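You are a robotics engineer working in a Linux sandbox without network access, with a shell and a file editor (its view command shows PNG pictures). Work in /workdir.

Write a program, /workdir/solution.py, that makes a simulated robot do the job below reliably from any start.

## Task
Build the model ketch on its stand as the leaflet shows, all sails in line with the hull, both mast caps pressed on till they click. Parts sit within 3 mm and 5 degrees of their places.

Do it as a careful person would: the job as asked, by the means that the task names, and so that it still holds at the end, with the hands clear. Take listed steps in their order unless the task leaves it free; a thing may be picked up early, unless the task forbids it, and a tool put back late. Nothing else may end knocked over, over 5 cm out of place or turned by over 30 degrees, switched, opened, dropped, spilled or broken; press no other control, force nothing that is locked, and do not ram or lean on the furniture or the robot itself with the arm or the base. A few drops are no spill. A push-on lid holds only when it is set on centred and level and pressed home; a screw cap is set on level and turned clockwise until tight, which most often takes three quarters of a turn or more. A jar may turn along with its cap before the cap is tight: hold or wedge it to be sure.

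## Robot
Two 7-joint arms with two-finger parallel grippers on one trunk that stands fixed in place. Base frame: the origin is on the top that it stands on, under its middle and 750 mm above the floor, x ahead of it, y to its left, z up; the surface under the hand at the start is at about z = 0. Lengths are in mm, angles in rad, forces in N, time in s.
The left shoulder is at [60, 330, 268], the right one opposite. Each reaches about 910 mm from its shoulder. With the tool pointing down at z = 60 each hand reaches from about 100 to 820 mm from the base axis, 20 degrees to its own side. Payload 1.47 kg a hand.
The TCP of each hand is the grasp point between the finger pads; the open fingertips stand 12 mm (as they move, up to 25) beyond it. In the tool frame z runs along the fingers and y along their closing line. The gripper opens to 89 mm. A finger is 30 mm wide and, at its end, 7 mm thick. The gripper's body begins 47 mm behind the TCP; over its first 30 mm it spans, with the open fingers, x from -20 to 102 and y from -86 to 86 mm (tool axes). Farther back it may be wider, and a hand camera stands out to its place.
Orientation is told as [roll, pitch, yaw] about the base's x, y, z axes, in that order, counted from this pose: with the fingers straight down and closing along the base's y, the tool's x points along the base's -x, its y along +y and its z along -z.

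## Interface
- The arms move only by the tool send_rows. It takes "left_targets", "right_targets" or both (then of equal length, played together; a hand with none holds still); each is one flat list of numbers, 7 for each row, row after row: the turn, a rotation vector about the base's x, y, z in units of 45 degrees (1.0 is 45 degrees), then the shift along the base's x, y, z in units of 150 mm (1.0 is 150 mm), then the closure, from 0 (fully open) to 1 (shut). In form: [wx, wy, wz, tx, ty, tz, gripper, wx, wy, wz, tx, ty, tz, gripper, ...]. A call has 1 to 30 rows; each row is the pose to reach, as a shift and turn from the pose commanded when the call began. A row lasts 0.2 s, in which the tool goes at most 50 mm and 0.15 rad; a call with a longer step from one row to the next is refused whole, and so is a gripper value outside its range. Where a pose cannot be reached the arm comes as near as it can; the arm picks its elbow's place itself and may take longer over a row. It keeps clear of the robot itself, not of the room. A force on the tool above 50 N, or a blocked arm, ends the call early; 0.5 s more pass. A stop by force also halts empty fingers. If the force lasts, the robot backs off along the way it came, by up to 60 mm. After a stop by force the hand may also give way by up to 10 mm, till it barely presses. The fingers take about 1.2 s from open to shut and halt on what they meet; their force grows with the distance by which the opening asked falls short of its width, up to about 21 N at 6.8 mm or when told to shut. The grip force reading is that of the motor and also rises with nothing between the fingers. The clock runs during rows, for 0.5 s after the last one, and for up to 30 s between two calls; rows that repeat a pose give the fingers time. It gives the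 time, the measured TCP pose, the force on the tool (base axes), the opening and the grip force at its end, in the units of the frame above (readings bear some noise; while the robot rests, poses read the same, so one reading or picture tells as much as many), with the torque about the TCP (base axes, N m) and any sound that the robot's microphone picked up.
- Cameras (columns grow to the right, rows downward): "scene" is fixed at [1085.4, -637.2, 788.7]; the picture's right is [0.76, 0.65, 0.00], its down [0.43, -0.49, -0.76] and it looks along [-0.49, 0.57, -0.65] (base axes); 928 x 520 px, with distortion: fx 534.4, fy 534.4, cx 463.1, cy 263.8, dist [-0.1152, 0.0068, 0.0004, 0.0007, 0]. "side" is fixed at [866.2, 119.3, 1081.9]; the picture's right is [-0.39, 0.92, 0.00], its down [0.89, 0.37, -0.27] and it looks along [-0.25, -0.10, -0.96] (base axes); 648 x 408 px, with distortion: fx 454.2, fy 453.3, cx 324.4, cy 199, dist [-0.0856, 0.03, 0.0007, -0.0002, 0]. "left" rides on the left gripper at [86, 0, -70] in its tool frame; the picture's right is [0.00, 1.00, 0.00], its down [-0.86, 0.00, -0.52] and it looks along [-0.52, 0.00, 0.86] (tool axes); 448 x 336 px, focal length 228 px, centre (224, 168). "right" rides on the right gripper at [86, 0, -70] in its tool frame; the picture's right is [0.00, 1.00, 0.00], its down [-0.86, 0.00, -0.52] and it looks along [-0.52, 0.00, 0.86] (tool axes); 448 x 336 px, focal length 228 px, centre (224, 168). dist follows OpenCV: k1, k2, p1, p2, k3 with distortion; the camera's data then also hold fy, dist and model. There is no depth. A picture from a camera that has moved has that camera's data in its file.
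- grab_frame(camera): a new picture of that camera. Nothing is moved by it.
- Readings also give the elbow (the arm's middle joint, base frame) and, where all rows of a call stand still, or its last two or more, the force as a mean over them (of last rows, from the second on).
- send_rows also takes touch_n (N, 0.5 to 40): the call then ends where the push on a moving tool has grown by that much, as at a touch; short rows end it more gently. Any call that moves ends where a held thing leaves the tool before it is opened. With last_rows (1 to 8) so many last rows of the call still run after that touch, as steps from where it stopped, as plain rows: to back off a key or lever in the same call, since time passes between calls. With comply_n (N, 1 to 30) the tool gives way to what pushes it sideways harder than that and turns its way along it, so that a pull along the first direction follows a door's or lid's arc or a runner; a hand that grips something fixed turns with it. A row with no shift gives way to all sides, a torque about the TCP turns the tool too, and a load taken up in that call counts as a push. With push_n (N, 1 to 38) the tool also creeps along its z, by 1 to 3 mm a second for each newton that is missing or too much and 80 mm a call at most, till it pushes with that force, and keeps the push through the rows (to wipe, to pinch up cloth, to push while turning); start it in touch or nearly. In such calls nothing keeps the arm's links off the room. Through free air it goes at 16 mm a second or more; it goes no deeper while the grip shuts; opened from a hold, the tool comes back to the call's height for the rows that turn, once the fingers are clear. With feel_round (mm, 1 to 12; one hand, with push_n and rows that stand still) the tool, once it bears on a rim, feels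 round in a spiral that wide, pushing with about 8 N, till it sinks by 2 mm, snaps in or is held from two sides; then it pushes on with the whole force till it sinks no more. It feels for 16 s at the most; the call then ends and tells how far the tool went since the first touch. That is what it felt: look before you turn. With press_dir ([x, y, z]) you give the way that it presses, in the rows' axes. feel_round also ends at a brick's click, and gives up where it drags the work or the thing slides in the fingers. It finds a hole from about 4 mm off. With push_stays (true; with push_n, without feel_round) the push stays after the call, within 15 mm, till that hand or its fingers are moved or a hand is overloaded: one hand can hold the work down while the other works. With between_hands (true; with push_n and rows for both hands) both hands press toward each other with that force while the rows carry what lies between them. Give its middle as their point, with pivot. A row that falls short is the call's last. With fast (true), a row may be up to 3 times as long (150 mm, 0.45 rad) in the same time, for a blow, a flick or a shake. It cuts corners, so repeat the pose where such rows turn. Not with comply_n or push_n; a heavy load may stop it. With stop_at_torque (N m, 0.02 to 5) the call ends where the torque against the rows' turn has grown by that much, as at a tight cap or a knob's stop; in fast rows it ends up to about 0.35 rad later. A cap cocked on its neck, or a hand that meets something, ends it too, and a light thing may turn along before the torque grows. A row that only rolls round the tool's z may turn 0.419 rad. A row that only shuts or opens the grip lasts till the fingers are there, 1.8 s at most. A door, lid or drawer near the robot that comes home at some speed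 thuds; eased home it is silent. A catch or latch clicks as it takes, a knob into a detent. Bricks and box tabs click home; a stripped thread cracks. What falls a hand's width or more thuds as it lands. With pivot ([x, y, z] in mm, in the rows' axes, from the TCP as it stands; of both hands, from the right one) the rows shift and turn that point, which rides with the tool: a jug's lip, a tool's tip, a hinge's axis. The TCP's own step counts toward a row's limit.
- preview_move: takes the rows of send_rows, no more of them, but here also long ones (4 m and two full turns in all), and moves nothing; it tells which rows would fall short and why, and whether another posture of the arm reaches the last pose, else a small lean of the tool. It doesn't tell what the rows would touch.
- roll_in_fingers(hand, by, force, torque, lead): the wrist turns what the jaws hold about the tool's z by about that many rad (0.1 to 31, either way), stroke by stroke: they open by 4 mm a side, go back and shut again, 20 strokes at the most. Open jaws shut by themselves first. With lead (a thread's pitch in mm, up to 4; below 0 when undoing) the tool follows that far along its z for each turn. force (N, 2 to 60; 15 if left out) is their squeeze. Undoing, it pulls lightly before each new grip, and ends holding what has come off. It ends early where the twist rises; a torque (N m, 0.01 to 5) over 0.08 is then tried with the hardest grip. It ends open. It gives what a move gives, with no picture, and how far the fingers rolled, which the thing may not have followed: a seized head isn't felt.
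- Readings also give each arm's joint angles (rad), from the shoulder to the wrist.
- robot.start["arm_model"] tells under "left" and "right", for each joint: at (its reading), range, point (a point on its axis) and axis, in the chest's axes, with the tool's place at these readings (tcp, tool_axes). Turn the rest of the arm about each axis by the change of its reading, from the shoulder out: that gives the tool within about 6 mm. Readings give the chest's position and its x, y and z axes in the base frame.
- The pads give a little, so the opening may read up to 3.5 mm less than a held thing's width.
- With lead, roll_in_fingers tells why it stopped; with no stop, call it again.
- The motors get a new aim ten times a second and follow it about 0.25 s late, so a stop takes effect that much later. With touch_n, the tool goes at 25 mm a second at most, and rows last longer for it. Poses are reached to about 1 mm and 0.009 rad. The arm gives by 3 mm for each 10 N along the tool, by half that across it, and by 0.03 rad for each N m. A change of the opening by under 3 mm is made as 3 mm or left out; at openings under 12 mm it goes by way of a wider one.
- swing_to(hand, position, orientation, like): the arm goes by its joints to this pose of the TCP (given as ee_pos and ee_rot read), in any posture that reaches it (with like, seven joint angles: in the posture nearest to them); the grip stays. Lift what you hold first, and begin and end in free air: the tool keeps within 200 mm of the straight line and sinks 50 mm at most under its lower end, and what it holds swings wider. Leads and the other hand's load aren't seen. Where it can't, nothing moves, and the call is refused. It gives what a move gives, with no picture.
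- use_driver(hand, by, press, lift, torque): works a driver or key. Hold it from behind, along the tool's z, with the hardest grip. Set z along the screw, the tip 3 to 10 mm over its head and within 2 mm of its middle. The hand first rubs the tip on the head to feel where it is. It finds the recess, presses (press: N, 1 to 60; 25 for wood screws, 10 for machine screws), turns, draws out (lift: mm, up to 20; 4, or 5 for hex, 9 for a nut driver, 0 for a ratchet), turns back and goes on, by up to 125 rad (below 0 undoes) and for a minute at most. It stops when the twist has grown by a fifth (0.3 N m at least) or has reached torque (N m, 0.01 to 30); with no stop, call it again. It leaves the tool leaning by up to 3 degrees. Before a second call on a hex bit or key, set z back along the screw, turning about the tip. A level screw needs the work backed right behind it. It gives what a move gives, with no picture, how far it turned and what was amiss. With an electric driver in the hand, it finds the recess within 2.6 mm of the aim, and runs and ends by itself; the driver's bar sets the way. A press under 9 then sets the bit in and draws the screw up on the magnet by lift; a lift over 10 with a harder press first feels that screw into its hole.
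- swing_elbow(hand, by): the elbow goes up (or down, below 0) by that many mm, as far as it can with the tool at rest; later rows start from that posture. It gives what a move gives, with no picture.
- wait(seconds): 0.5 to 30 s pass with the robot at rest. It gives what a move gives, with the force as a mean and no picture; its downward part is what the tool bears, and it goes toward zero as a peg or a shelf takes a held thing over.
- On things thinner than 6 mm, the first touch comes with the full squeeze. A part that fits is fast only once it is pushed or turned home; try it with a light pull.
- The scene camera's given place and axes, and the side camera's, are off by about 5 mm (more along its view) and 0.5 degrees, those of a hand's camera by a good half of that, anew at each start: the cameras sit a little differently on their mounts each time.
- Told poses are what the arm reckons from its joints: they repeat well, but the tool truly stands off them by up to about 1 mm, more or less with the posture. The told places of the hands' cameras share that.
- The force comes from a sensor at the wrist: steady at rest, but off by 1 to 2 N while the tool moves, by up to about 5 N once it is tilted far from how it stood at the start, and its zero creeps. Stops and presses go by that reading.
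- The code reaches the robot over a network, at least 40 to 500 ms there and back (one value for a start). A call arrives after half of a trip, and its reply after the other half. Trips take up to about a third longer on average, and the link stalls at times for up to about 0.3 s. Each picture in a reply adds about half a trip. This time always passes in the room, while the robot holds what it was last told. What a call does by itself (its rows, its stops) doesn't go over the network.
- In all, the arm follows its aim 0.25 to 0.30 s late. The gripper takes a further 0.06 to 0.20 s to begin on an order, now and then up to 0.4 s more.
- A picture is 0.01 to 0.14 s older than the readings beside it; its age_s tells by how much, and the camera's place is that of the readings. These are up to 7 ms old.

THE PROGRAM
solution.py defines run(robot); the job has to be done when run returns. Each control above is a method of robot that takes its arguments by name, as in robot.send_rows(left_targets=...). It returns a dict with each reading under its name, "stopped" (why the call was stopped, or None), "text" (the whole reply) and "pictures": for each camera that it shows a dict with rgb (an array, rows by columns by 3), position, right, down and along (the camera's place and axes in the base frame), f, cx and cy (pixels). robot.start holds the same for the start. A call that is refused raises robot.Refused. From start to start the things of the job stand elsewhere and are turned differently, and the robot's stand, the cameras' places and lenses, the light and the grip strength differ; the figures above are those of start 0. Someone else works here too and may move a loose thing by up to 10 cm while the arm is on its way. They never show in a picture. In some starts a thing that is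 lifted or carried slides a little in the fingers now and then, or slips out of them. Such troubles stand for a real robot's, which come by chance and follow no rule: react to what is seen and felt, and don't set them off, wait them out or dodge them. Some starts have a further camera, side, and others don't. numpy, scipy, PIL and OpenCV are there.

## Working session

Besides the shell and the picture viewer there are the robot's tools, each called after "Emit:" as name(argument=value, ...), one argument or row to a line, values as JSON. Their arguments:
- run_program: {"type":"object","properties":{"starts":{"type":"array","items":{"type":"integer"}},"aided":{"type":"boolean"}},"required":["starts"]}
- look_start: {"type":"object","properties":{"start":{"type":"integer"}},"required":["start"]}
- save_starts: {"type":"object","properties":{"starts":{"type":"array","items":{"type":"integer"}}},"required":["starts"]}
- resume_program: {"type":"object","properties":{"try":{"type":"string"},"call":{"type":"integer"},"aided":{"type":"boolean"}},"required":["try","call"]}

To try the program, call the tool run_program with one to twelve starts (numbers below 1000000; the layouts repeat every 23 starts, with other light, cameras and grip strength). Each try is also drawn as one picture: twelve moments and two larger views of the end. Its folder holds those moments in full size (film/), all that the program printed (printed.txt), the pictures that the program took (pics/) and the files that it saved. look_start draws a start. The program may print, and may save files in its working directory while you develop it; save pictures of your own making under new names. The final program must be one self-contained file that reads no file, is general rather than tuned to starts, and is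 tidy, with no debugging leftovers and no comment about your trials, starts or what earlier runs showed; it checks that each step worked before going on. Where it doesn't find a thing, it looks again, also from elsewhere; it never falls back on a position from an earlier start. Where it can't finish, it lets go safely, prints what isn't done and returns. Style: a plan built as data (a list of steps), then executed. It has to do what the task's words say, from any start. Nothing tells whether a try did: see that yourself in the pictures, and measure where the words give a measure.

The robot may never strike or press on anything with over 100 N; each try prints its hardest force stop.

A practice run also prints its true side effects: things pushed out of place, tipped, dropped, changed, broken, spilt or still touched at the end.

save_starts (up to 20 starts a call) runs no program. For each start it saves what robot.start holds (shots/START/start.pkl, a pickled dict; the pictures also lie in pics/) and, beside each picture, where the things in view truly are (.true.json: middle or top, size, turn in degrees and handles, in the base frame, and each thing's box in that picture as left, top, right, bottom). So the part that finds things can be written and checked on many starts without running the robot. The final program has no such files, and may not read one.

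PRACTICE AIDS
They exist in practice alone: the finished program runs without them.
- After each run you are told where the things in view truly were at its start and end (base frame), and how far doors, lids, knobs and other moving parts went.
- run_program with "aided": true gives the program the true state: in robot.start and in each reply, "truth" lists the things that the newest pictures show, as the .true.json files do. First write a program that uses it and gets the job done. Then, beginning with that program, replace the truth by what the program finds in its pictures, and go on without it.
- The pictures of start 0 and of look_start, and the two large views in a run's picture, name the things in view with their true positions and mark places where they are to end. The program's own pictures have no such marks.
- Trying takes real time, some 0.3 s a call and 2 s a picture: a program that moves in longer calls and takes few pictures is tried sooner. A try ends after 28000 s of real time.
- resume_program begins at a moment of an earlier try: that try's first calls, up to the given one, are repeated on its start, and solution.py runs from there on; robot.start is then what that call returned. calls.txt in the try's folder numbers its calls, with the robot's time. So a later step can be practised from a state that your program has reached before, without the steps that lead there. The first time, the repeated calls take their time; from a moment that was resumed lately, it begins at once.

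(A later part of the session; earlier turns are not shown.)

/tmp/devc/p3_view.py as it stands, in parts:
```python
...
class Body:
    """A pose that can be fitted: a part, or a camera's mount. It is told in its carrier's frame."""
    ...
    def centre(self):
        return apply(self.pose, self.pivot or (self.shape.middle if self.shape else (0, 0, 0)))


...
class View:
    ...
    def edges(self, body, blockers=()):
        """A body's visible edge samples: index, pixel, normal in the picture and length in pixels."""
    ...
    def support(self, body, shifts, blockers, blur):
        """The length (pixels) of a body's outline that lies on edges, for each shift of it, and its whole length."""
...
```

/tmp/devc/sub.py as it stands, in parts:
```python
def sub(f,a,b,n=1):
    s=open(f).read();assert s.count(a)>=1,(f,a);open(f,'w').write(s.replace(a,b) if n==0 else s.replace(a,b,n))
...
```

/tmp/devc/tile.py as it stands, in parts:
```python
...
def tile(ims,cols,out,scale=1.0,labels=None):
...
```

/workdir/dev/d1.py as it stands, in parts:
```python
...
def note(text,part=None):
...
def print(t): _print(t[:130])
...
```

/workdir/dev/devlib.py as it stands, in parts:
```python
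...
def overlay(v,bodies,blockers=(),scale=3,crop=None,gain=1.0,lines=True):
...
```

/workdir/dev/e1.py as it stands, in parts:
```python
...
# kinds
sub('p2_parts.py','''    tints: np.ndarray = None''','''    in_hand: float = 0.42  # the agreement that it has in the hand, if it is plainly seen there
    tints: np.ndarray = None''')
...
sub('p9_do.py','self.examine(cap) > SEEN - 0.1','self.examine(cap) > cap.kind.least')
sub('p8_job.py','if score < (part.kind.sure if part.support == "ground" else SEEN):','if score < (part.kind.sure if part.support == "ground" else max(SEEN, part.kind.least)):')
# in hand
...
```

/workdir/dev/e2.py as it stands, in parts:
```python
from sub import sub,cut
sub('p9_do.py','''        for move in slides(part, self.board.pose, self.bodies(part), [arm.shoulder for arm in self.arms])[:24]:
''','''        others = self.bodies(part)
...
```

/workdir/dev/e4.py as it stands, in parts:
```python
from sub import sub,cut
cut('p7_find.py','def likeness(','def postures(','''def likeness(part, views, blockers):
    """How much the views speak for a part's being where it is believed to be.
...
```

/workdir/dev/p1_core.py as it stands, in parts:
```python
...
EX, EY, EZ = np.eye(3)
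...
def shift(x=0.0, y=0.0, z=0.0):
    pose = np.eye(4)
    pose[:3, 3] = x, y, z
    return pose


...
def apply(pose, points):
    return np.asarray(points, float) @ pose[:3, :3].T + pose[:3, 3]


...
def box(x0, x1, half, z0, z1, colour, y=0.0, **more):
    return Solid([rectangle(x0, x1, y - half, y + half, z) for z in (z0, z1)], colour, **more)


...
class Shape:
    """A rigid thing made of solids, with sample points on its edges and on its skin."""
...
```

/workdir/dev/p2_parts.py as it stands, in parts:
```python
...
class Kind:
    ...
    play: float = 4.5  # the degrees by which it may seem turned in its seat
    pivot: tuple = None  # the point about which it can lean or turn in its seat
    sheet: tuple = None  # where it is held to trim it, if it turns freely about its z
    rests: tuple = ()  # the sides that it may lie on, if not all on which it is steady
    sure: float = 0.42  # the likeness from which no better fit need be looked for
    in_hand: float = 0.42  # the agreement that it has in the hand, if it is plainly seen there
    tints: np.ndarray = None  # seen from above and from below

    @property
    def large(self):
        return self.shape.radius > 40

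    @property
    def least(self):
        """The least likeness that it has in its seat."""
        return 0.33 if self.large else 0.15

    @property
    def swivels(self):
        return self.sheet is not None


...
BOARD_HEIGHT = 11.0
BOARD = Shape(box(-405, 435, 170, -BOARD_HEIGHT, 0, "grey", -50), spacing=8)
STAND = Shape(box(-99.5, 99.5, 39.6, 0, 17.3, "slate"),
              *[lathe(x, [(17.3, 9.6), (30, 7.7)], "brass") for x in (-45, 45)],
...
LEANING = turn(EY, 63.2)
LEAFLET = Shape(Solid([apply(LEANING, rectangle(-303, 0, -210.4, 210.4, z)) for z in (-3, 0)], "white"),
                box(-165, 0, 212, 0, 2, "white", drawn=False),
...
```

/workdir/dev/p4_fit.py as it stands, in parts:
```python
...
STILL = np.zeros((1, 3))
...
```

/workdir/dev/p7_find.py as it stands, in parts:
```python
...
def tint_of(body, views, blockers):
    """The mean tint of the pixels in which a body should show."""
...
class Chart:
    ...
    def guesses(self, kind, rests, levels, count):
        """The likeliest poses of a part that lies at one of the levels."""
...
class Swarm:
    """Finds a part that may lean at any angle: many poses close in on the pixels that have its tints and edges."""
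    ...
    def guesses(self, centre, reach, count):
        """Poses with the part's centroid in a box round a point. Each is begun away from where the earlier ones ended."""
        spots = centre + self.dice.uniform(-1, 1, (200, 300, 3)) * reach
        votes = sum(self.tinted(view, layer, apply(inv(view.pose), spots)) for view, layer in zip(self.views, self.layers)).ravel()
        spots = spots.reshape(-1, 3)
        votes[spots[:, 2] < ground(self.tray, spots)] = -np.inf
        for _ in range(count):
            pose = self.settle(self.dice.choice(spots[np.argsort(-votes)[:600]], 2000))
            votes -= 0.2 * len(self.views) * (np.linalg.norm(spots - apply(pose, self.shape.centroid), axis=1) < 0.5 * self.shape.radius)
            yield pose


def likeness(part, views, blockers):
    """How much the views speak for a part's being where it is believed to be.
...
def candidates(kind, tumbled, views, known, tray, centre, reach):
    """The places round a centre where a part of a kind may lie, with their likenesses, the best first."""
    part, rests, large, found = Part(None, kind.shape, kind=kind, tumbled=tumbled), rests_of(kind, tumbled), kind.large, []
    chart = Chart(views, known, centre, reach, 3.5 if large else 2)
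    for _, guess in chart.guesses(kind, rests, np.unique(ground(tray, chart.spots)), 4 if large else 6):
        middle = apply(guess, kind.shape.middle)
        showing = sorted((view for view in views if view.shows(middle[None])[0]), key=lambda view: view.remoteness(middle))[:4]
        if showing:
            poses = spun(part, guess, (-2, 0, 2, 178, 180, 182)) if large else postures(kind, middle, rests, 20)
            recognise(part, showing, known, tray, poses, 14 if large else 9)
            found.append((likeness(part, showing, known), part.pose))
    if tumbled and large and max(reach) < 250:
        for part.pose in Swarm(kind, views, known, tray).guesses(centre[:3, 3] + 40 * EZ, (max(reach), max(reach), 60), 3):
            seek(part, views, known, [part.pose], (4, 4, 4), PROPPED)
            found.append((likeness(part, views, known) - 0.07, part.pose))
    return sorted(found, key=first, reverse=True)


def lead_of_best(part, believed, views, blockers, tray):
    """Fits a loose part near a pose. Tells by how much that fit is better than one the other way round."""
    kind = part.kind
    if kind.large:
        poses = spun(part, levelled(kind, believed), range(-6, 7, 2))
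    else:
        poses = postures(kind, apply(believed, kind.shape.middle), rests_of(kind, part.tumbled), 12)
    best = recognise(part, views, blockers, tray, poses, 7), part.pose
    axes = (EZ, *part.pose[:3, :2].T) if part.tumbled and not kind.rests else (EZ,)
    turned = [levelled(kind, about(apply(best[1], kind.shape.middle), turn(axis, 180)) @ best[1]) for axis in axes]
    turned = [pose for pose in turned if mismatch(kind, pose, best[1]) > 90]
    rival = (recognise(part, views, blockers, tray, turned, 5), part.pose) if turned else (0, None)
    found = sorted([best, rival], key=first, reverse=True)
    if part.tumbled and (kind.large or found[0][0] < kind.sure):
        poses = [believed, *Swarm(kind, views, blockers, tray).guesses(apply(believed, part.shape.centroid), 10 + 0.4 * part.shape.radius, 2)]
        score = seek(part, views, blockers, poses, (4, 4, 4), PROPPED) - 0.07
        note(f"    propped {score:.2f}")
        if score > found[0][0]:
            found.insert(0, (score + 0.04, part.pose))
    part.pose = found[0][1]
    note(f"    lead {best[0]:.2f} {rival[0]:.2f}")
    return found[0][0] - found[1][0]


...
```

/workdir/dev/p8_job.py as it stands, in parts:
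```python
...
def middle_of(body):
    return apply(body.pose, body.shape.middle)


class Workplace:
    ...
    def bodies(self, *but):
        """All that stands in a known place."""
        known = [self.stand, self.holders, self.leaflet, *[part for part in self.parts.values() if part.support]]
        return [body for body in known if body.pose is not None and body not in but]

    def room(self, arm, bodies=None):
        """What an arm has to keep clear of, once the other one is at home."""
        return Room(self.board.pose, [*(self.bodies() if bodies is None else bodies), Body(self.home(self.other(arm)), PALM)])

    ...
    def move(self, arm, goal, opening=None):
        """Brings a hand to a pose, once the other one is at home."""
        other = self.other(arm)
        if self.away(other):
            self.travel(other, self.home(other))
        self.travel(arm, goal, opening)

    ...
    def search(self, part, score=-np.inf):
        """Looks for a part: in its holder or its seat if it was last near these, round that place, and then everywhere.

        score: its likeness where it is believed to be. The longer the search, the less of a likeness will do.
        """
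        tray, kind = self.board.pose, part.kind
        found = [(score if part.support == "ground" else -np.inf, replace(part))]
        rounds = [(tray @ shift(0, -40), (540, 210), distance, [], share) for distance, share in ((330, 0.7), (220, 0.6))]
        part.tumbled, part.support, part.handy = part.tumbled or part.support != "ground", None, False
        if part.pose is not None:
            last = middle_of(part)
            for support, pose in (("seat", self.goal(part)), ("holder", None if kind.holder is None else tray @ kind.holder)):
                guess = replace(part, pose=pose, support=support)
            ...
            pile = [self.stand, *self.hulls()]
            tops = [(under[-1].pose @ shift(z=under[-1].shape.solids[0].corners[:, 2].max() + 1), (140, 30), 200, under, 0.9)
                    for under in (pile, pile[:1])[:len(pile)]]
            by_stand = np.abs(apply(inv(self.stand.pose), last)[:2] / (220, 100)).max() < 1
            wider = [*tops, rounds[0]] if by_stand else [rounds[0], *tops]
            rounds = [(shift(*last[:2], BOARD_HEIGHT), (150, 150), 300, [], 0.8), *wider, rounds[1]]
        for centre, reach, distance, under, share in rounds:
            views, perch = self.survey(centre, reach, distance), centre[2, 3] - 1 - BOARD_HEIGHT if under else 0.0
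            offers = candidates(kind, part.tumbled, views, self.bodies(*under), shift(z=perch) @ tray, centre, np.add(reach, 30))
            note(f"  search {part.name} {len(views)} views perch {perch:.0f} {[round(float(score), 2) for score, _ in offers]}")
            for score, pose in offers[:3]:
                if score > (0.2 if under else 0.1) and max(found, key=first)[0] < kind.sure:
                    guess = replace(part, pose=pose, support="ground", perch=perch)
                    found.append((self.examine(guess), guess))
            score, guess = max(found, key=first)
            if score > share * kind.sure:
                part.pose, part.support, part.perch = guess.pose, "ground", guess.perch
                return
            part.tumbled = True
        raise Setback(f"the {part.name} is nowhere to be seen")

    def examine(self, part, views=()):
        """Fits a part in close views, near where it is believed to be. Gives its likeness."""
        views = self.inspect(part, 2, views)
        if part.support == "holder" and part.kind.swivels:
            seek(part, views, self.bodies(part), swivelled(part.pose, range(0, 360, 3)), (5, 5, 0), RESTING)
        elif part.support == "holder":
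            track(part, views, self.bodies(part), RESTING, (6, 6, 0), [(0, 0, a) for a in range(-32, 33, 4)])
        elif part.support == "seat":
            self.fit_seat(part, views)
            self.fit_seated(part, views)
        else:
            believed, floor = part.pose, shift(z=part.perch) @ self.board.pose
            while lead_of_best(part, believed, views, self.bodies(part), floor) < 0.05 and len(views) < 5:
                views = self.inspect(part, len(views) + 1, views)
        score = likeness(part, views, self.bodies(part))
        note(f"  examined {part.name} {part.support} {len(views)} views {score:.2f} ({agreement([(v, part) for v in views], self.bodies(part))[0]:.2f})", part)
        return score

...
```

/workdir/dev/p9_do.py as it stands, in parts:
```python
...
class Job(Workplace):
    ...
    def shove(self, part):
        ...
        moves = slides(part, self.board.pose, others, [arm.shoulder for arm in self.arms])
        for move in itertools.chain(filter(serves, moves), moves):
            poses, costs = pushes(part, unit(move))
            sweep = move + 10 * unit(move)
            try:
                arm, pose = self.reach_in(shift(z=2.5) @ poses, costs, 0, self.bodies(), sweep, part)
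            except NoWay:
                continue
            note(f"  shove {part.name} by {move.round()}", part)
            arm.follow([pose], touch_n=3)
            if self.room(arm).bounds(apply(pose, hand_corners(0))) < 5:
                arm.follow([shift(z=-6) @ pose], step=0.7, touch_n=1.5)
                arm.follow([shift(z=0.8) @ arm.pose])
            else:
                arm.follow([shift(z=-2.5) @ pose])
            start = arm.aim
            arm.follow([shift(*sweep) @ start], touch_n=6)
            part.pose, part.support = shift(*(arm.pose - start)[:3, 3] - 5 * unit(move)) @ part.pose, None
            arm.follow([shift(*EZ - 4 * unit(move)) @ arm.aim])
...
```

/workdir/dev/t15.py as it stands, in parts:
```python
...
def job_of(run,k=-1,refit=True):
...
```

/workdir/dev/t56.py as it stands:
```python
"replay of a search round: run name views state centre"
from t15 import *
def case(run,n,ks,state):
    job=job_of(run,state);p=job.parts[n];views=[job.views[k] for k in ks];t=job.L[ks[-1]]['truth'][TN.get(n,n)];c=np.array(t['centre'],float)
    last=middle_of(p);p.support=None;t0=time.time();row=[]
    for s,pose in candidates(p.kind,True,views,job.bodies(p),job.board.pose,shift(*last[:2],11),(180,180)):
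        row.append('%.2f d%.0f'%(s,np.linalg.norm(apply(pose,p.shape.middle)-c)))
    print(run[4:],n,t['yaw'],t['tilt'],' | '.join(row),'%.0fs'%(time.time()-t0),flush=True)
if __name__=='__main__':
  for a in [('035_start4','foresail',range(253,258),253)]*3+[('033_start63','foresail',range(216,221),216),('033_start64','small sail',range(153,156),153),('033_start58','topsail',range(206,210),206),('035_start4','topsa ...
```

```bash
cd /workdir/dev; cat > t57.py <<'E'
from t15 import *
job=job_of('035_start4',253);p=job.parts['foresail'];views=job.views[253:258];last=middle_of(p);p.support=None;known=job.bodies(p);ims=[]
for s,pose in candidates(p.kind,True,views,known,job.board.pose,shift(*last[:2],11),(180,180))[:4]:
    p.pose=pose;p.support='ground';p.tumbled=True;p.carrier=None
    print('%.2f'%s,middle_of(p).round(),tint_of(p,views,known),[(round(v.support(p,STILL,known,0)[0][0]),round(v.support(p,STILL,known,0)[1]),round(v.support(p,STILL,(),0)[1])) for v in views])
    ims+=[overlay(v,[p],known,1,None,1.2) for v in sorted(views,key=lambda v:-v.support(p,STILL,known,0)[1])[:2]]
tile(ims,4,'/workdir/v/a.png',1,list(range(8)))
E
python t57.py
```

```text
0.50 [324.  55.  12.] [-0.18  0.12  0.2 ] [(111, 212, 293), (195, 299, 460), (127, 245, 419), (91, 150, 192), (256, 392, 566)]
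0.50 [324. -39.  12.] [-0.17  0.11  0.16] [(103, 224, 291), (252, 392, 555), (100, 203, 432), (67, 117, 304), (152, 221, 294)]
0.49 [488. -83.  74.] [0.05 0.07 0.17] [(431, 693, 693), (130, 228, 242), (99, 184, 187), (391, 728, 728), (54, 118, 118)]
0.42 [296.   0.   2.] [-0.04  0.05  0.06] [(83, 159, 214), (222, 295, 512), (219, 308, 632), (0, 0, 0), (106, 245, 465)]
```

View /workdir/v/a.png

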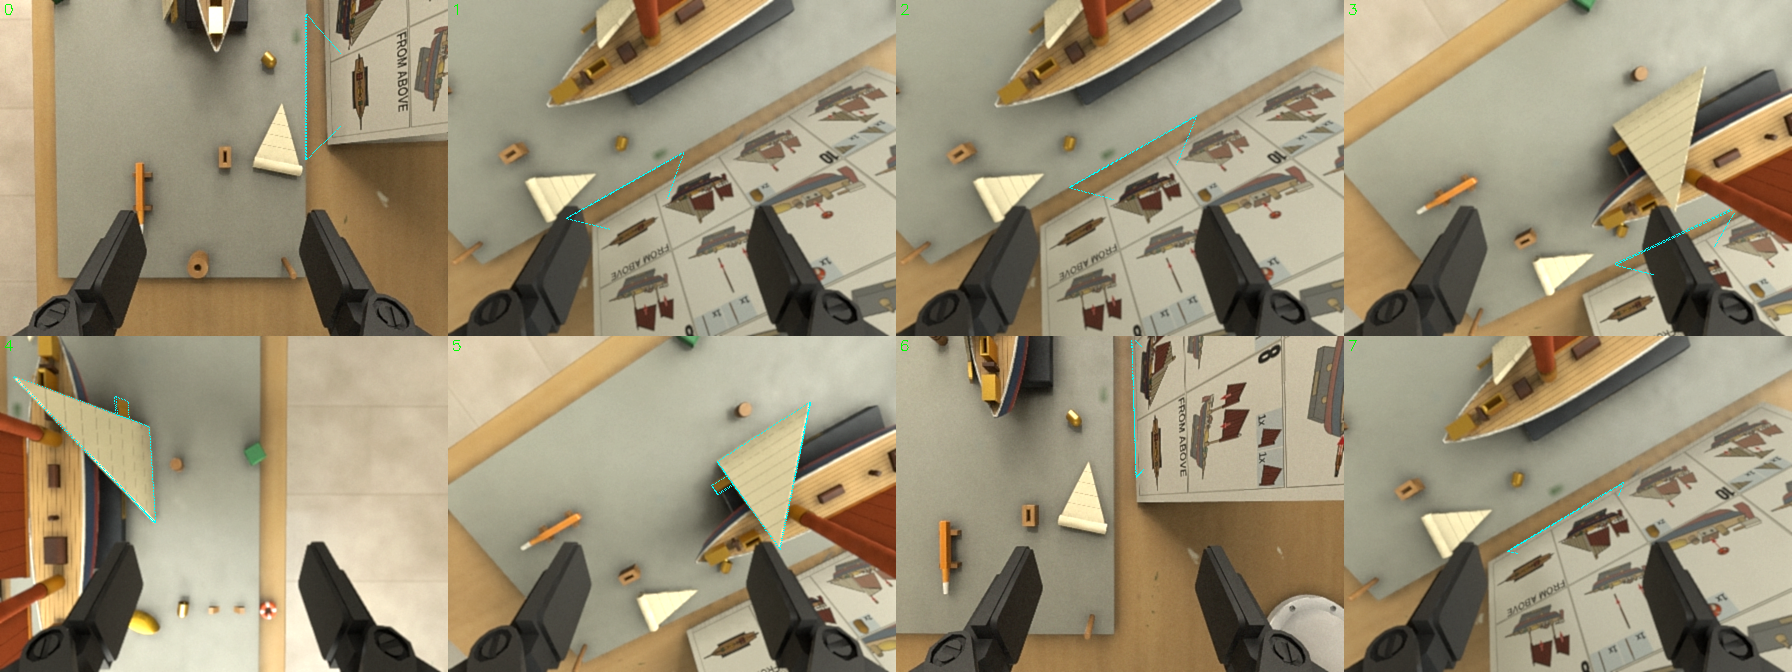

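```bash
cd /workdir/dev; cat > e5.py <<'E'
from sub import sub,cut
sub('p2_parts.py','''    @property
    def least(self):''','''    @property
    def broad(self):
        return np.median(self.shape.size) > 60

    @property
    def least(self):''')
sub('p2_parts.py','''STAND = Shape(''','''BOARD_RIM = Shape(*[box(x - 4, x + 4, 174, -BOARD_HEIGHT, 5, None, -50) for x in (-405, 435)],
                  *[box(-405, 435, 4, -BOARD_HEIGHT, 5, None, y) for y in (-220, 120)], spacing=50)
STAND = Shape(''')
sub('p2_parts.py','''LEAFLET = Shape(''','''LEAFLET_RIM = Shape(box(-170, 8, 220, 0, 6, None), spacing=50)
LEAFLET = Shape(''')
sub('p8_job.py','''    def room(self, arm, bodies=None):''','''    def screens(self, part, *but):
        """What may hide a part. For a broad one that has fallen, also the long straight rims that could pass for its edges."""
        rims = [Body(self.board.pose, BOARD_RIM), Body(self.leaflet.pose, LEAFLET_RIM)]
        return self.bodies(part, *but) + rims * (part.tumbled and part.kind.broad)

    def room(self, arm, bodies=None):''')
sub('p8_job.py','candidates(kind, part.tumbled, views, self.bodies(*under),','candidates(kind, part.tumbled, views, self.screens(part, *under),')
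sub('p8_job.py','while lead_of_best(part, believed, views, self.bodies(part), floor)','while lead_of_best(part, believed, views, self.screens(part), floor)')
sub('p8_job.py','score = likeness(part, views, self.bodies(part))','score = likeness(part, views, self.screens(part))')
sub('p8_job.py','if score > share * kind.sure:','if score > kind.sure * (share if len(part.misses) < 2 or share < 0.7 else 1):')
sub('p8_job.py','''The longer the search, the less of a likeness will do.
''','''The longer the search, the less of a likeness will do,
        but a part that the fingers have missed twice is looked for everywhere unless it is plainly seen.
''')
sub('p7_find.py','''    if tumbled and large and max(reach) < 250:
        for part.pose in Swarm(kind, views, known, tray).guesses(centre[:3, 3] + 40 * EZ, (max(reach), max(reach), 60), 3):''','''    if tumbled and large:
        for part.pose in Swarm(kind, views, known, tray).guesses(shift(z=40) @ centre, (*reach, 60), 4):''')
sub('p7_find.py','guesses(apply(believed, part.shape.centroid), 10 + 0.4 * part.shape.radius, 2)','guesses(believed @ shift(*part.shape.centroid), 10 + 0.4 * part.shape.radius, 2)')
sub('p7_find.py','spots = centre + self.dice.uniform(-1, 1, (200, 300, 3)) * reach','spots = apply(centre, self.dice.uniform(-1, 1, (200, 300, 3)) * reach)')
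sub('p7_find.py','in a box round a point.','in a box round a centre.')
sub('p9_do.py','''            note(f"  shove {part.name} by {move.round()}", part)
''','''            note(f"  shove {part.name} by {move.round()}", part)
            part.misses.append(pose)
''')
E
python e5.py; sed -i 's/p.support=None;t0/p.support=None;p.tumbled=True;t0/; s/views,job.bodies(p),job.board/views,job.screens(p),job.board/' t56.py; python t56.py
```

```text
Traceback (most recent call last):
  File "/workdir/dev/t56.py", line 10, in <module>
    for a in [('035_start4','foresail',range(253,258),253)]*3+[('033_start63','foresail',range(216,221),216),('033_start64','small sail',range(153,156),153),('033_start58','topsail',range(206,210),206),('035_start4','topsail',range(159,163),159)]: case(*a)
                                                                                                                                                                                                                                                        ~~~~^^^^
  File "/workdir/dev/t56.py", line 6, in case
    for s,pose in candidates(p.kind,True,views,job.screens(p),job.board.pose,shift(*last[:2],11),(180,180)):
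                                               ~~~~~~~~~~~^^^
  File "/workdir/dev/p8_job.py", line 100, in screens
    return self.bodies(part, *but) + rims * (part.tumbled and part.kind.broad)
                                     ~~~~~^~~~~~~~~~~~~~~~~~~~~~~~~~~~~~~~~~~~
TypeError: can't multiply sequence by non-int of type 'numpy.bool'
```

```bash
cd /workdir/dev; ls; wc -l p[1-9]_*.py; grep -n "screens" -n p*.py; cat t56.py
```

```text
b.sh
d1.py
devlib.py
dims.pkl
e1.py
e2.py
e3.py
e4.py
e5.py
e6.py
geo.py
kin0.py
lg.sh
lib0.py
lk.sh
m1.py
m10.py
m11.py
m12.py
m13.py
m14.py
m15.py
m16.py
m17.py
m18.py
m19.py
m2.py
m20.py
m21.py
m22.py
m23.py
m24.py
m25.py
m3.py
m4.py
m5.py
m6.py
m7.py
m8.py
m9.py
meas.py
mk.sh
mount1.pkl
mount7.pkl
mounts13.pkl
mounts8.pkl
o1.txt
o2.txt
old_p2.py
p1_core.py
p2_parts.py
p3_view.py
p4_fit.py
p5_arm.py
p6_plan.py
p7_find.py
p8_job.py
p9_do.py
poses.pkl
prof.out
show.py
showlog.py
slides.pkl
stats.py
stats2.py
stats3.py
sub.py
t1.py
t10.py
t11.py
t12.py
t13.py
t14.py
t15.py
t16.py
t17.py
t18.py
t19.py
t2.py
t20.py
t21.py
t22.py
t23.py
t24.py
t25.py
t26.py
t27.py
t28.py
t29.py
t3.py
t30.py
t31.py
t32.py
t33.py
t34.py
t35.py
t36.py
t37.py
t38.py
t39.py
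t4.py
t40.py
t41.py
t42.py
t43.py
t44.py
t45.py
t46.py
t47.py
t48.py
t49.py
t5.py
t50.py
t51.py
t52.py
t53.py
t54.py
t55.py
t56.py
t57.py
t6.py
t7.py
t7lib.py
t8.py
t9.py
tile.py
x.py
xdrop.py
xp.py
xs.py
   250 p1_core.py
   215 p2_parts.py
   175 p3_view.py
   111 p4_fit.py
   155 p5_arm.py
   388 p6_plan.py
   356 p7_find.py
   412 p8_job.py
   518 p9_do.py
  2580 total
p8_job.py:97:    def screens(self, part, *but):
p8_job.py:325:            offers = candidates(kind, part.tumbled, views, self.screens(part, *under), shift(z=perch) @ tray, centre, np.add(reach, 30))
p8_job.py:350:            while lead_of_best(part, believed, views, self.screens(part), floor) < 0.05 and len(views) < 5:
p8_job.py:352:        score = likeness(part, views, self.screens(part))
"replay of a search round: run name views state centre"
from t15 import *
def case(run,n,ks,state):
    job=job_of(run,state);p=job.parts[n];views=[job.views[k] for k in ks];t=job.L[ks[-1]]['truth'][TN.get(n,n)];c=np.array(t['centre'],float)
    last=middle_of(p);p.support=None;p.tumbled=True;t0=time.time();row=[]
    for s,pose in candidates(p.kind,True,views,job.screens(p),job.board.pose,shift(*last[:2],11),(180,180)):
        row.append('%.2f d%.0f'%(s,np.linalg.norm(apply(pose,p.shape.middle)-c)))
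    print(run[4:],n,t['yaw'],t['tilt'],' | '.join(row),'%.0fs'%(time.time()-t0),flush=True)
if __name__=='__main__':
  for a in [('035_start4','foresail',range(253,258),253)]*3+[('033_start63','foresail',range(216,221),216),('033_start64','small sail',range(153,156),153),('033_start58','topsail',range(206,210),206),('035_start4','topsail',range(159,163),159)]: case(*a)
```

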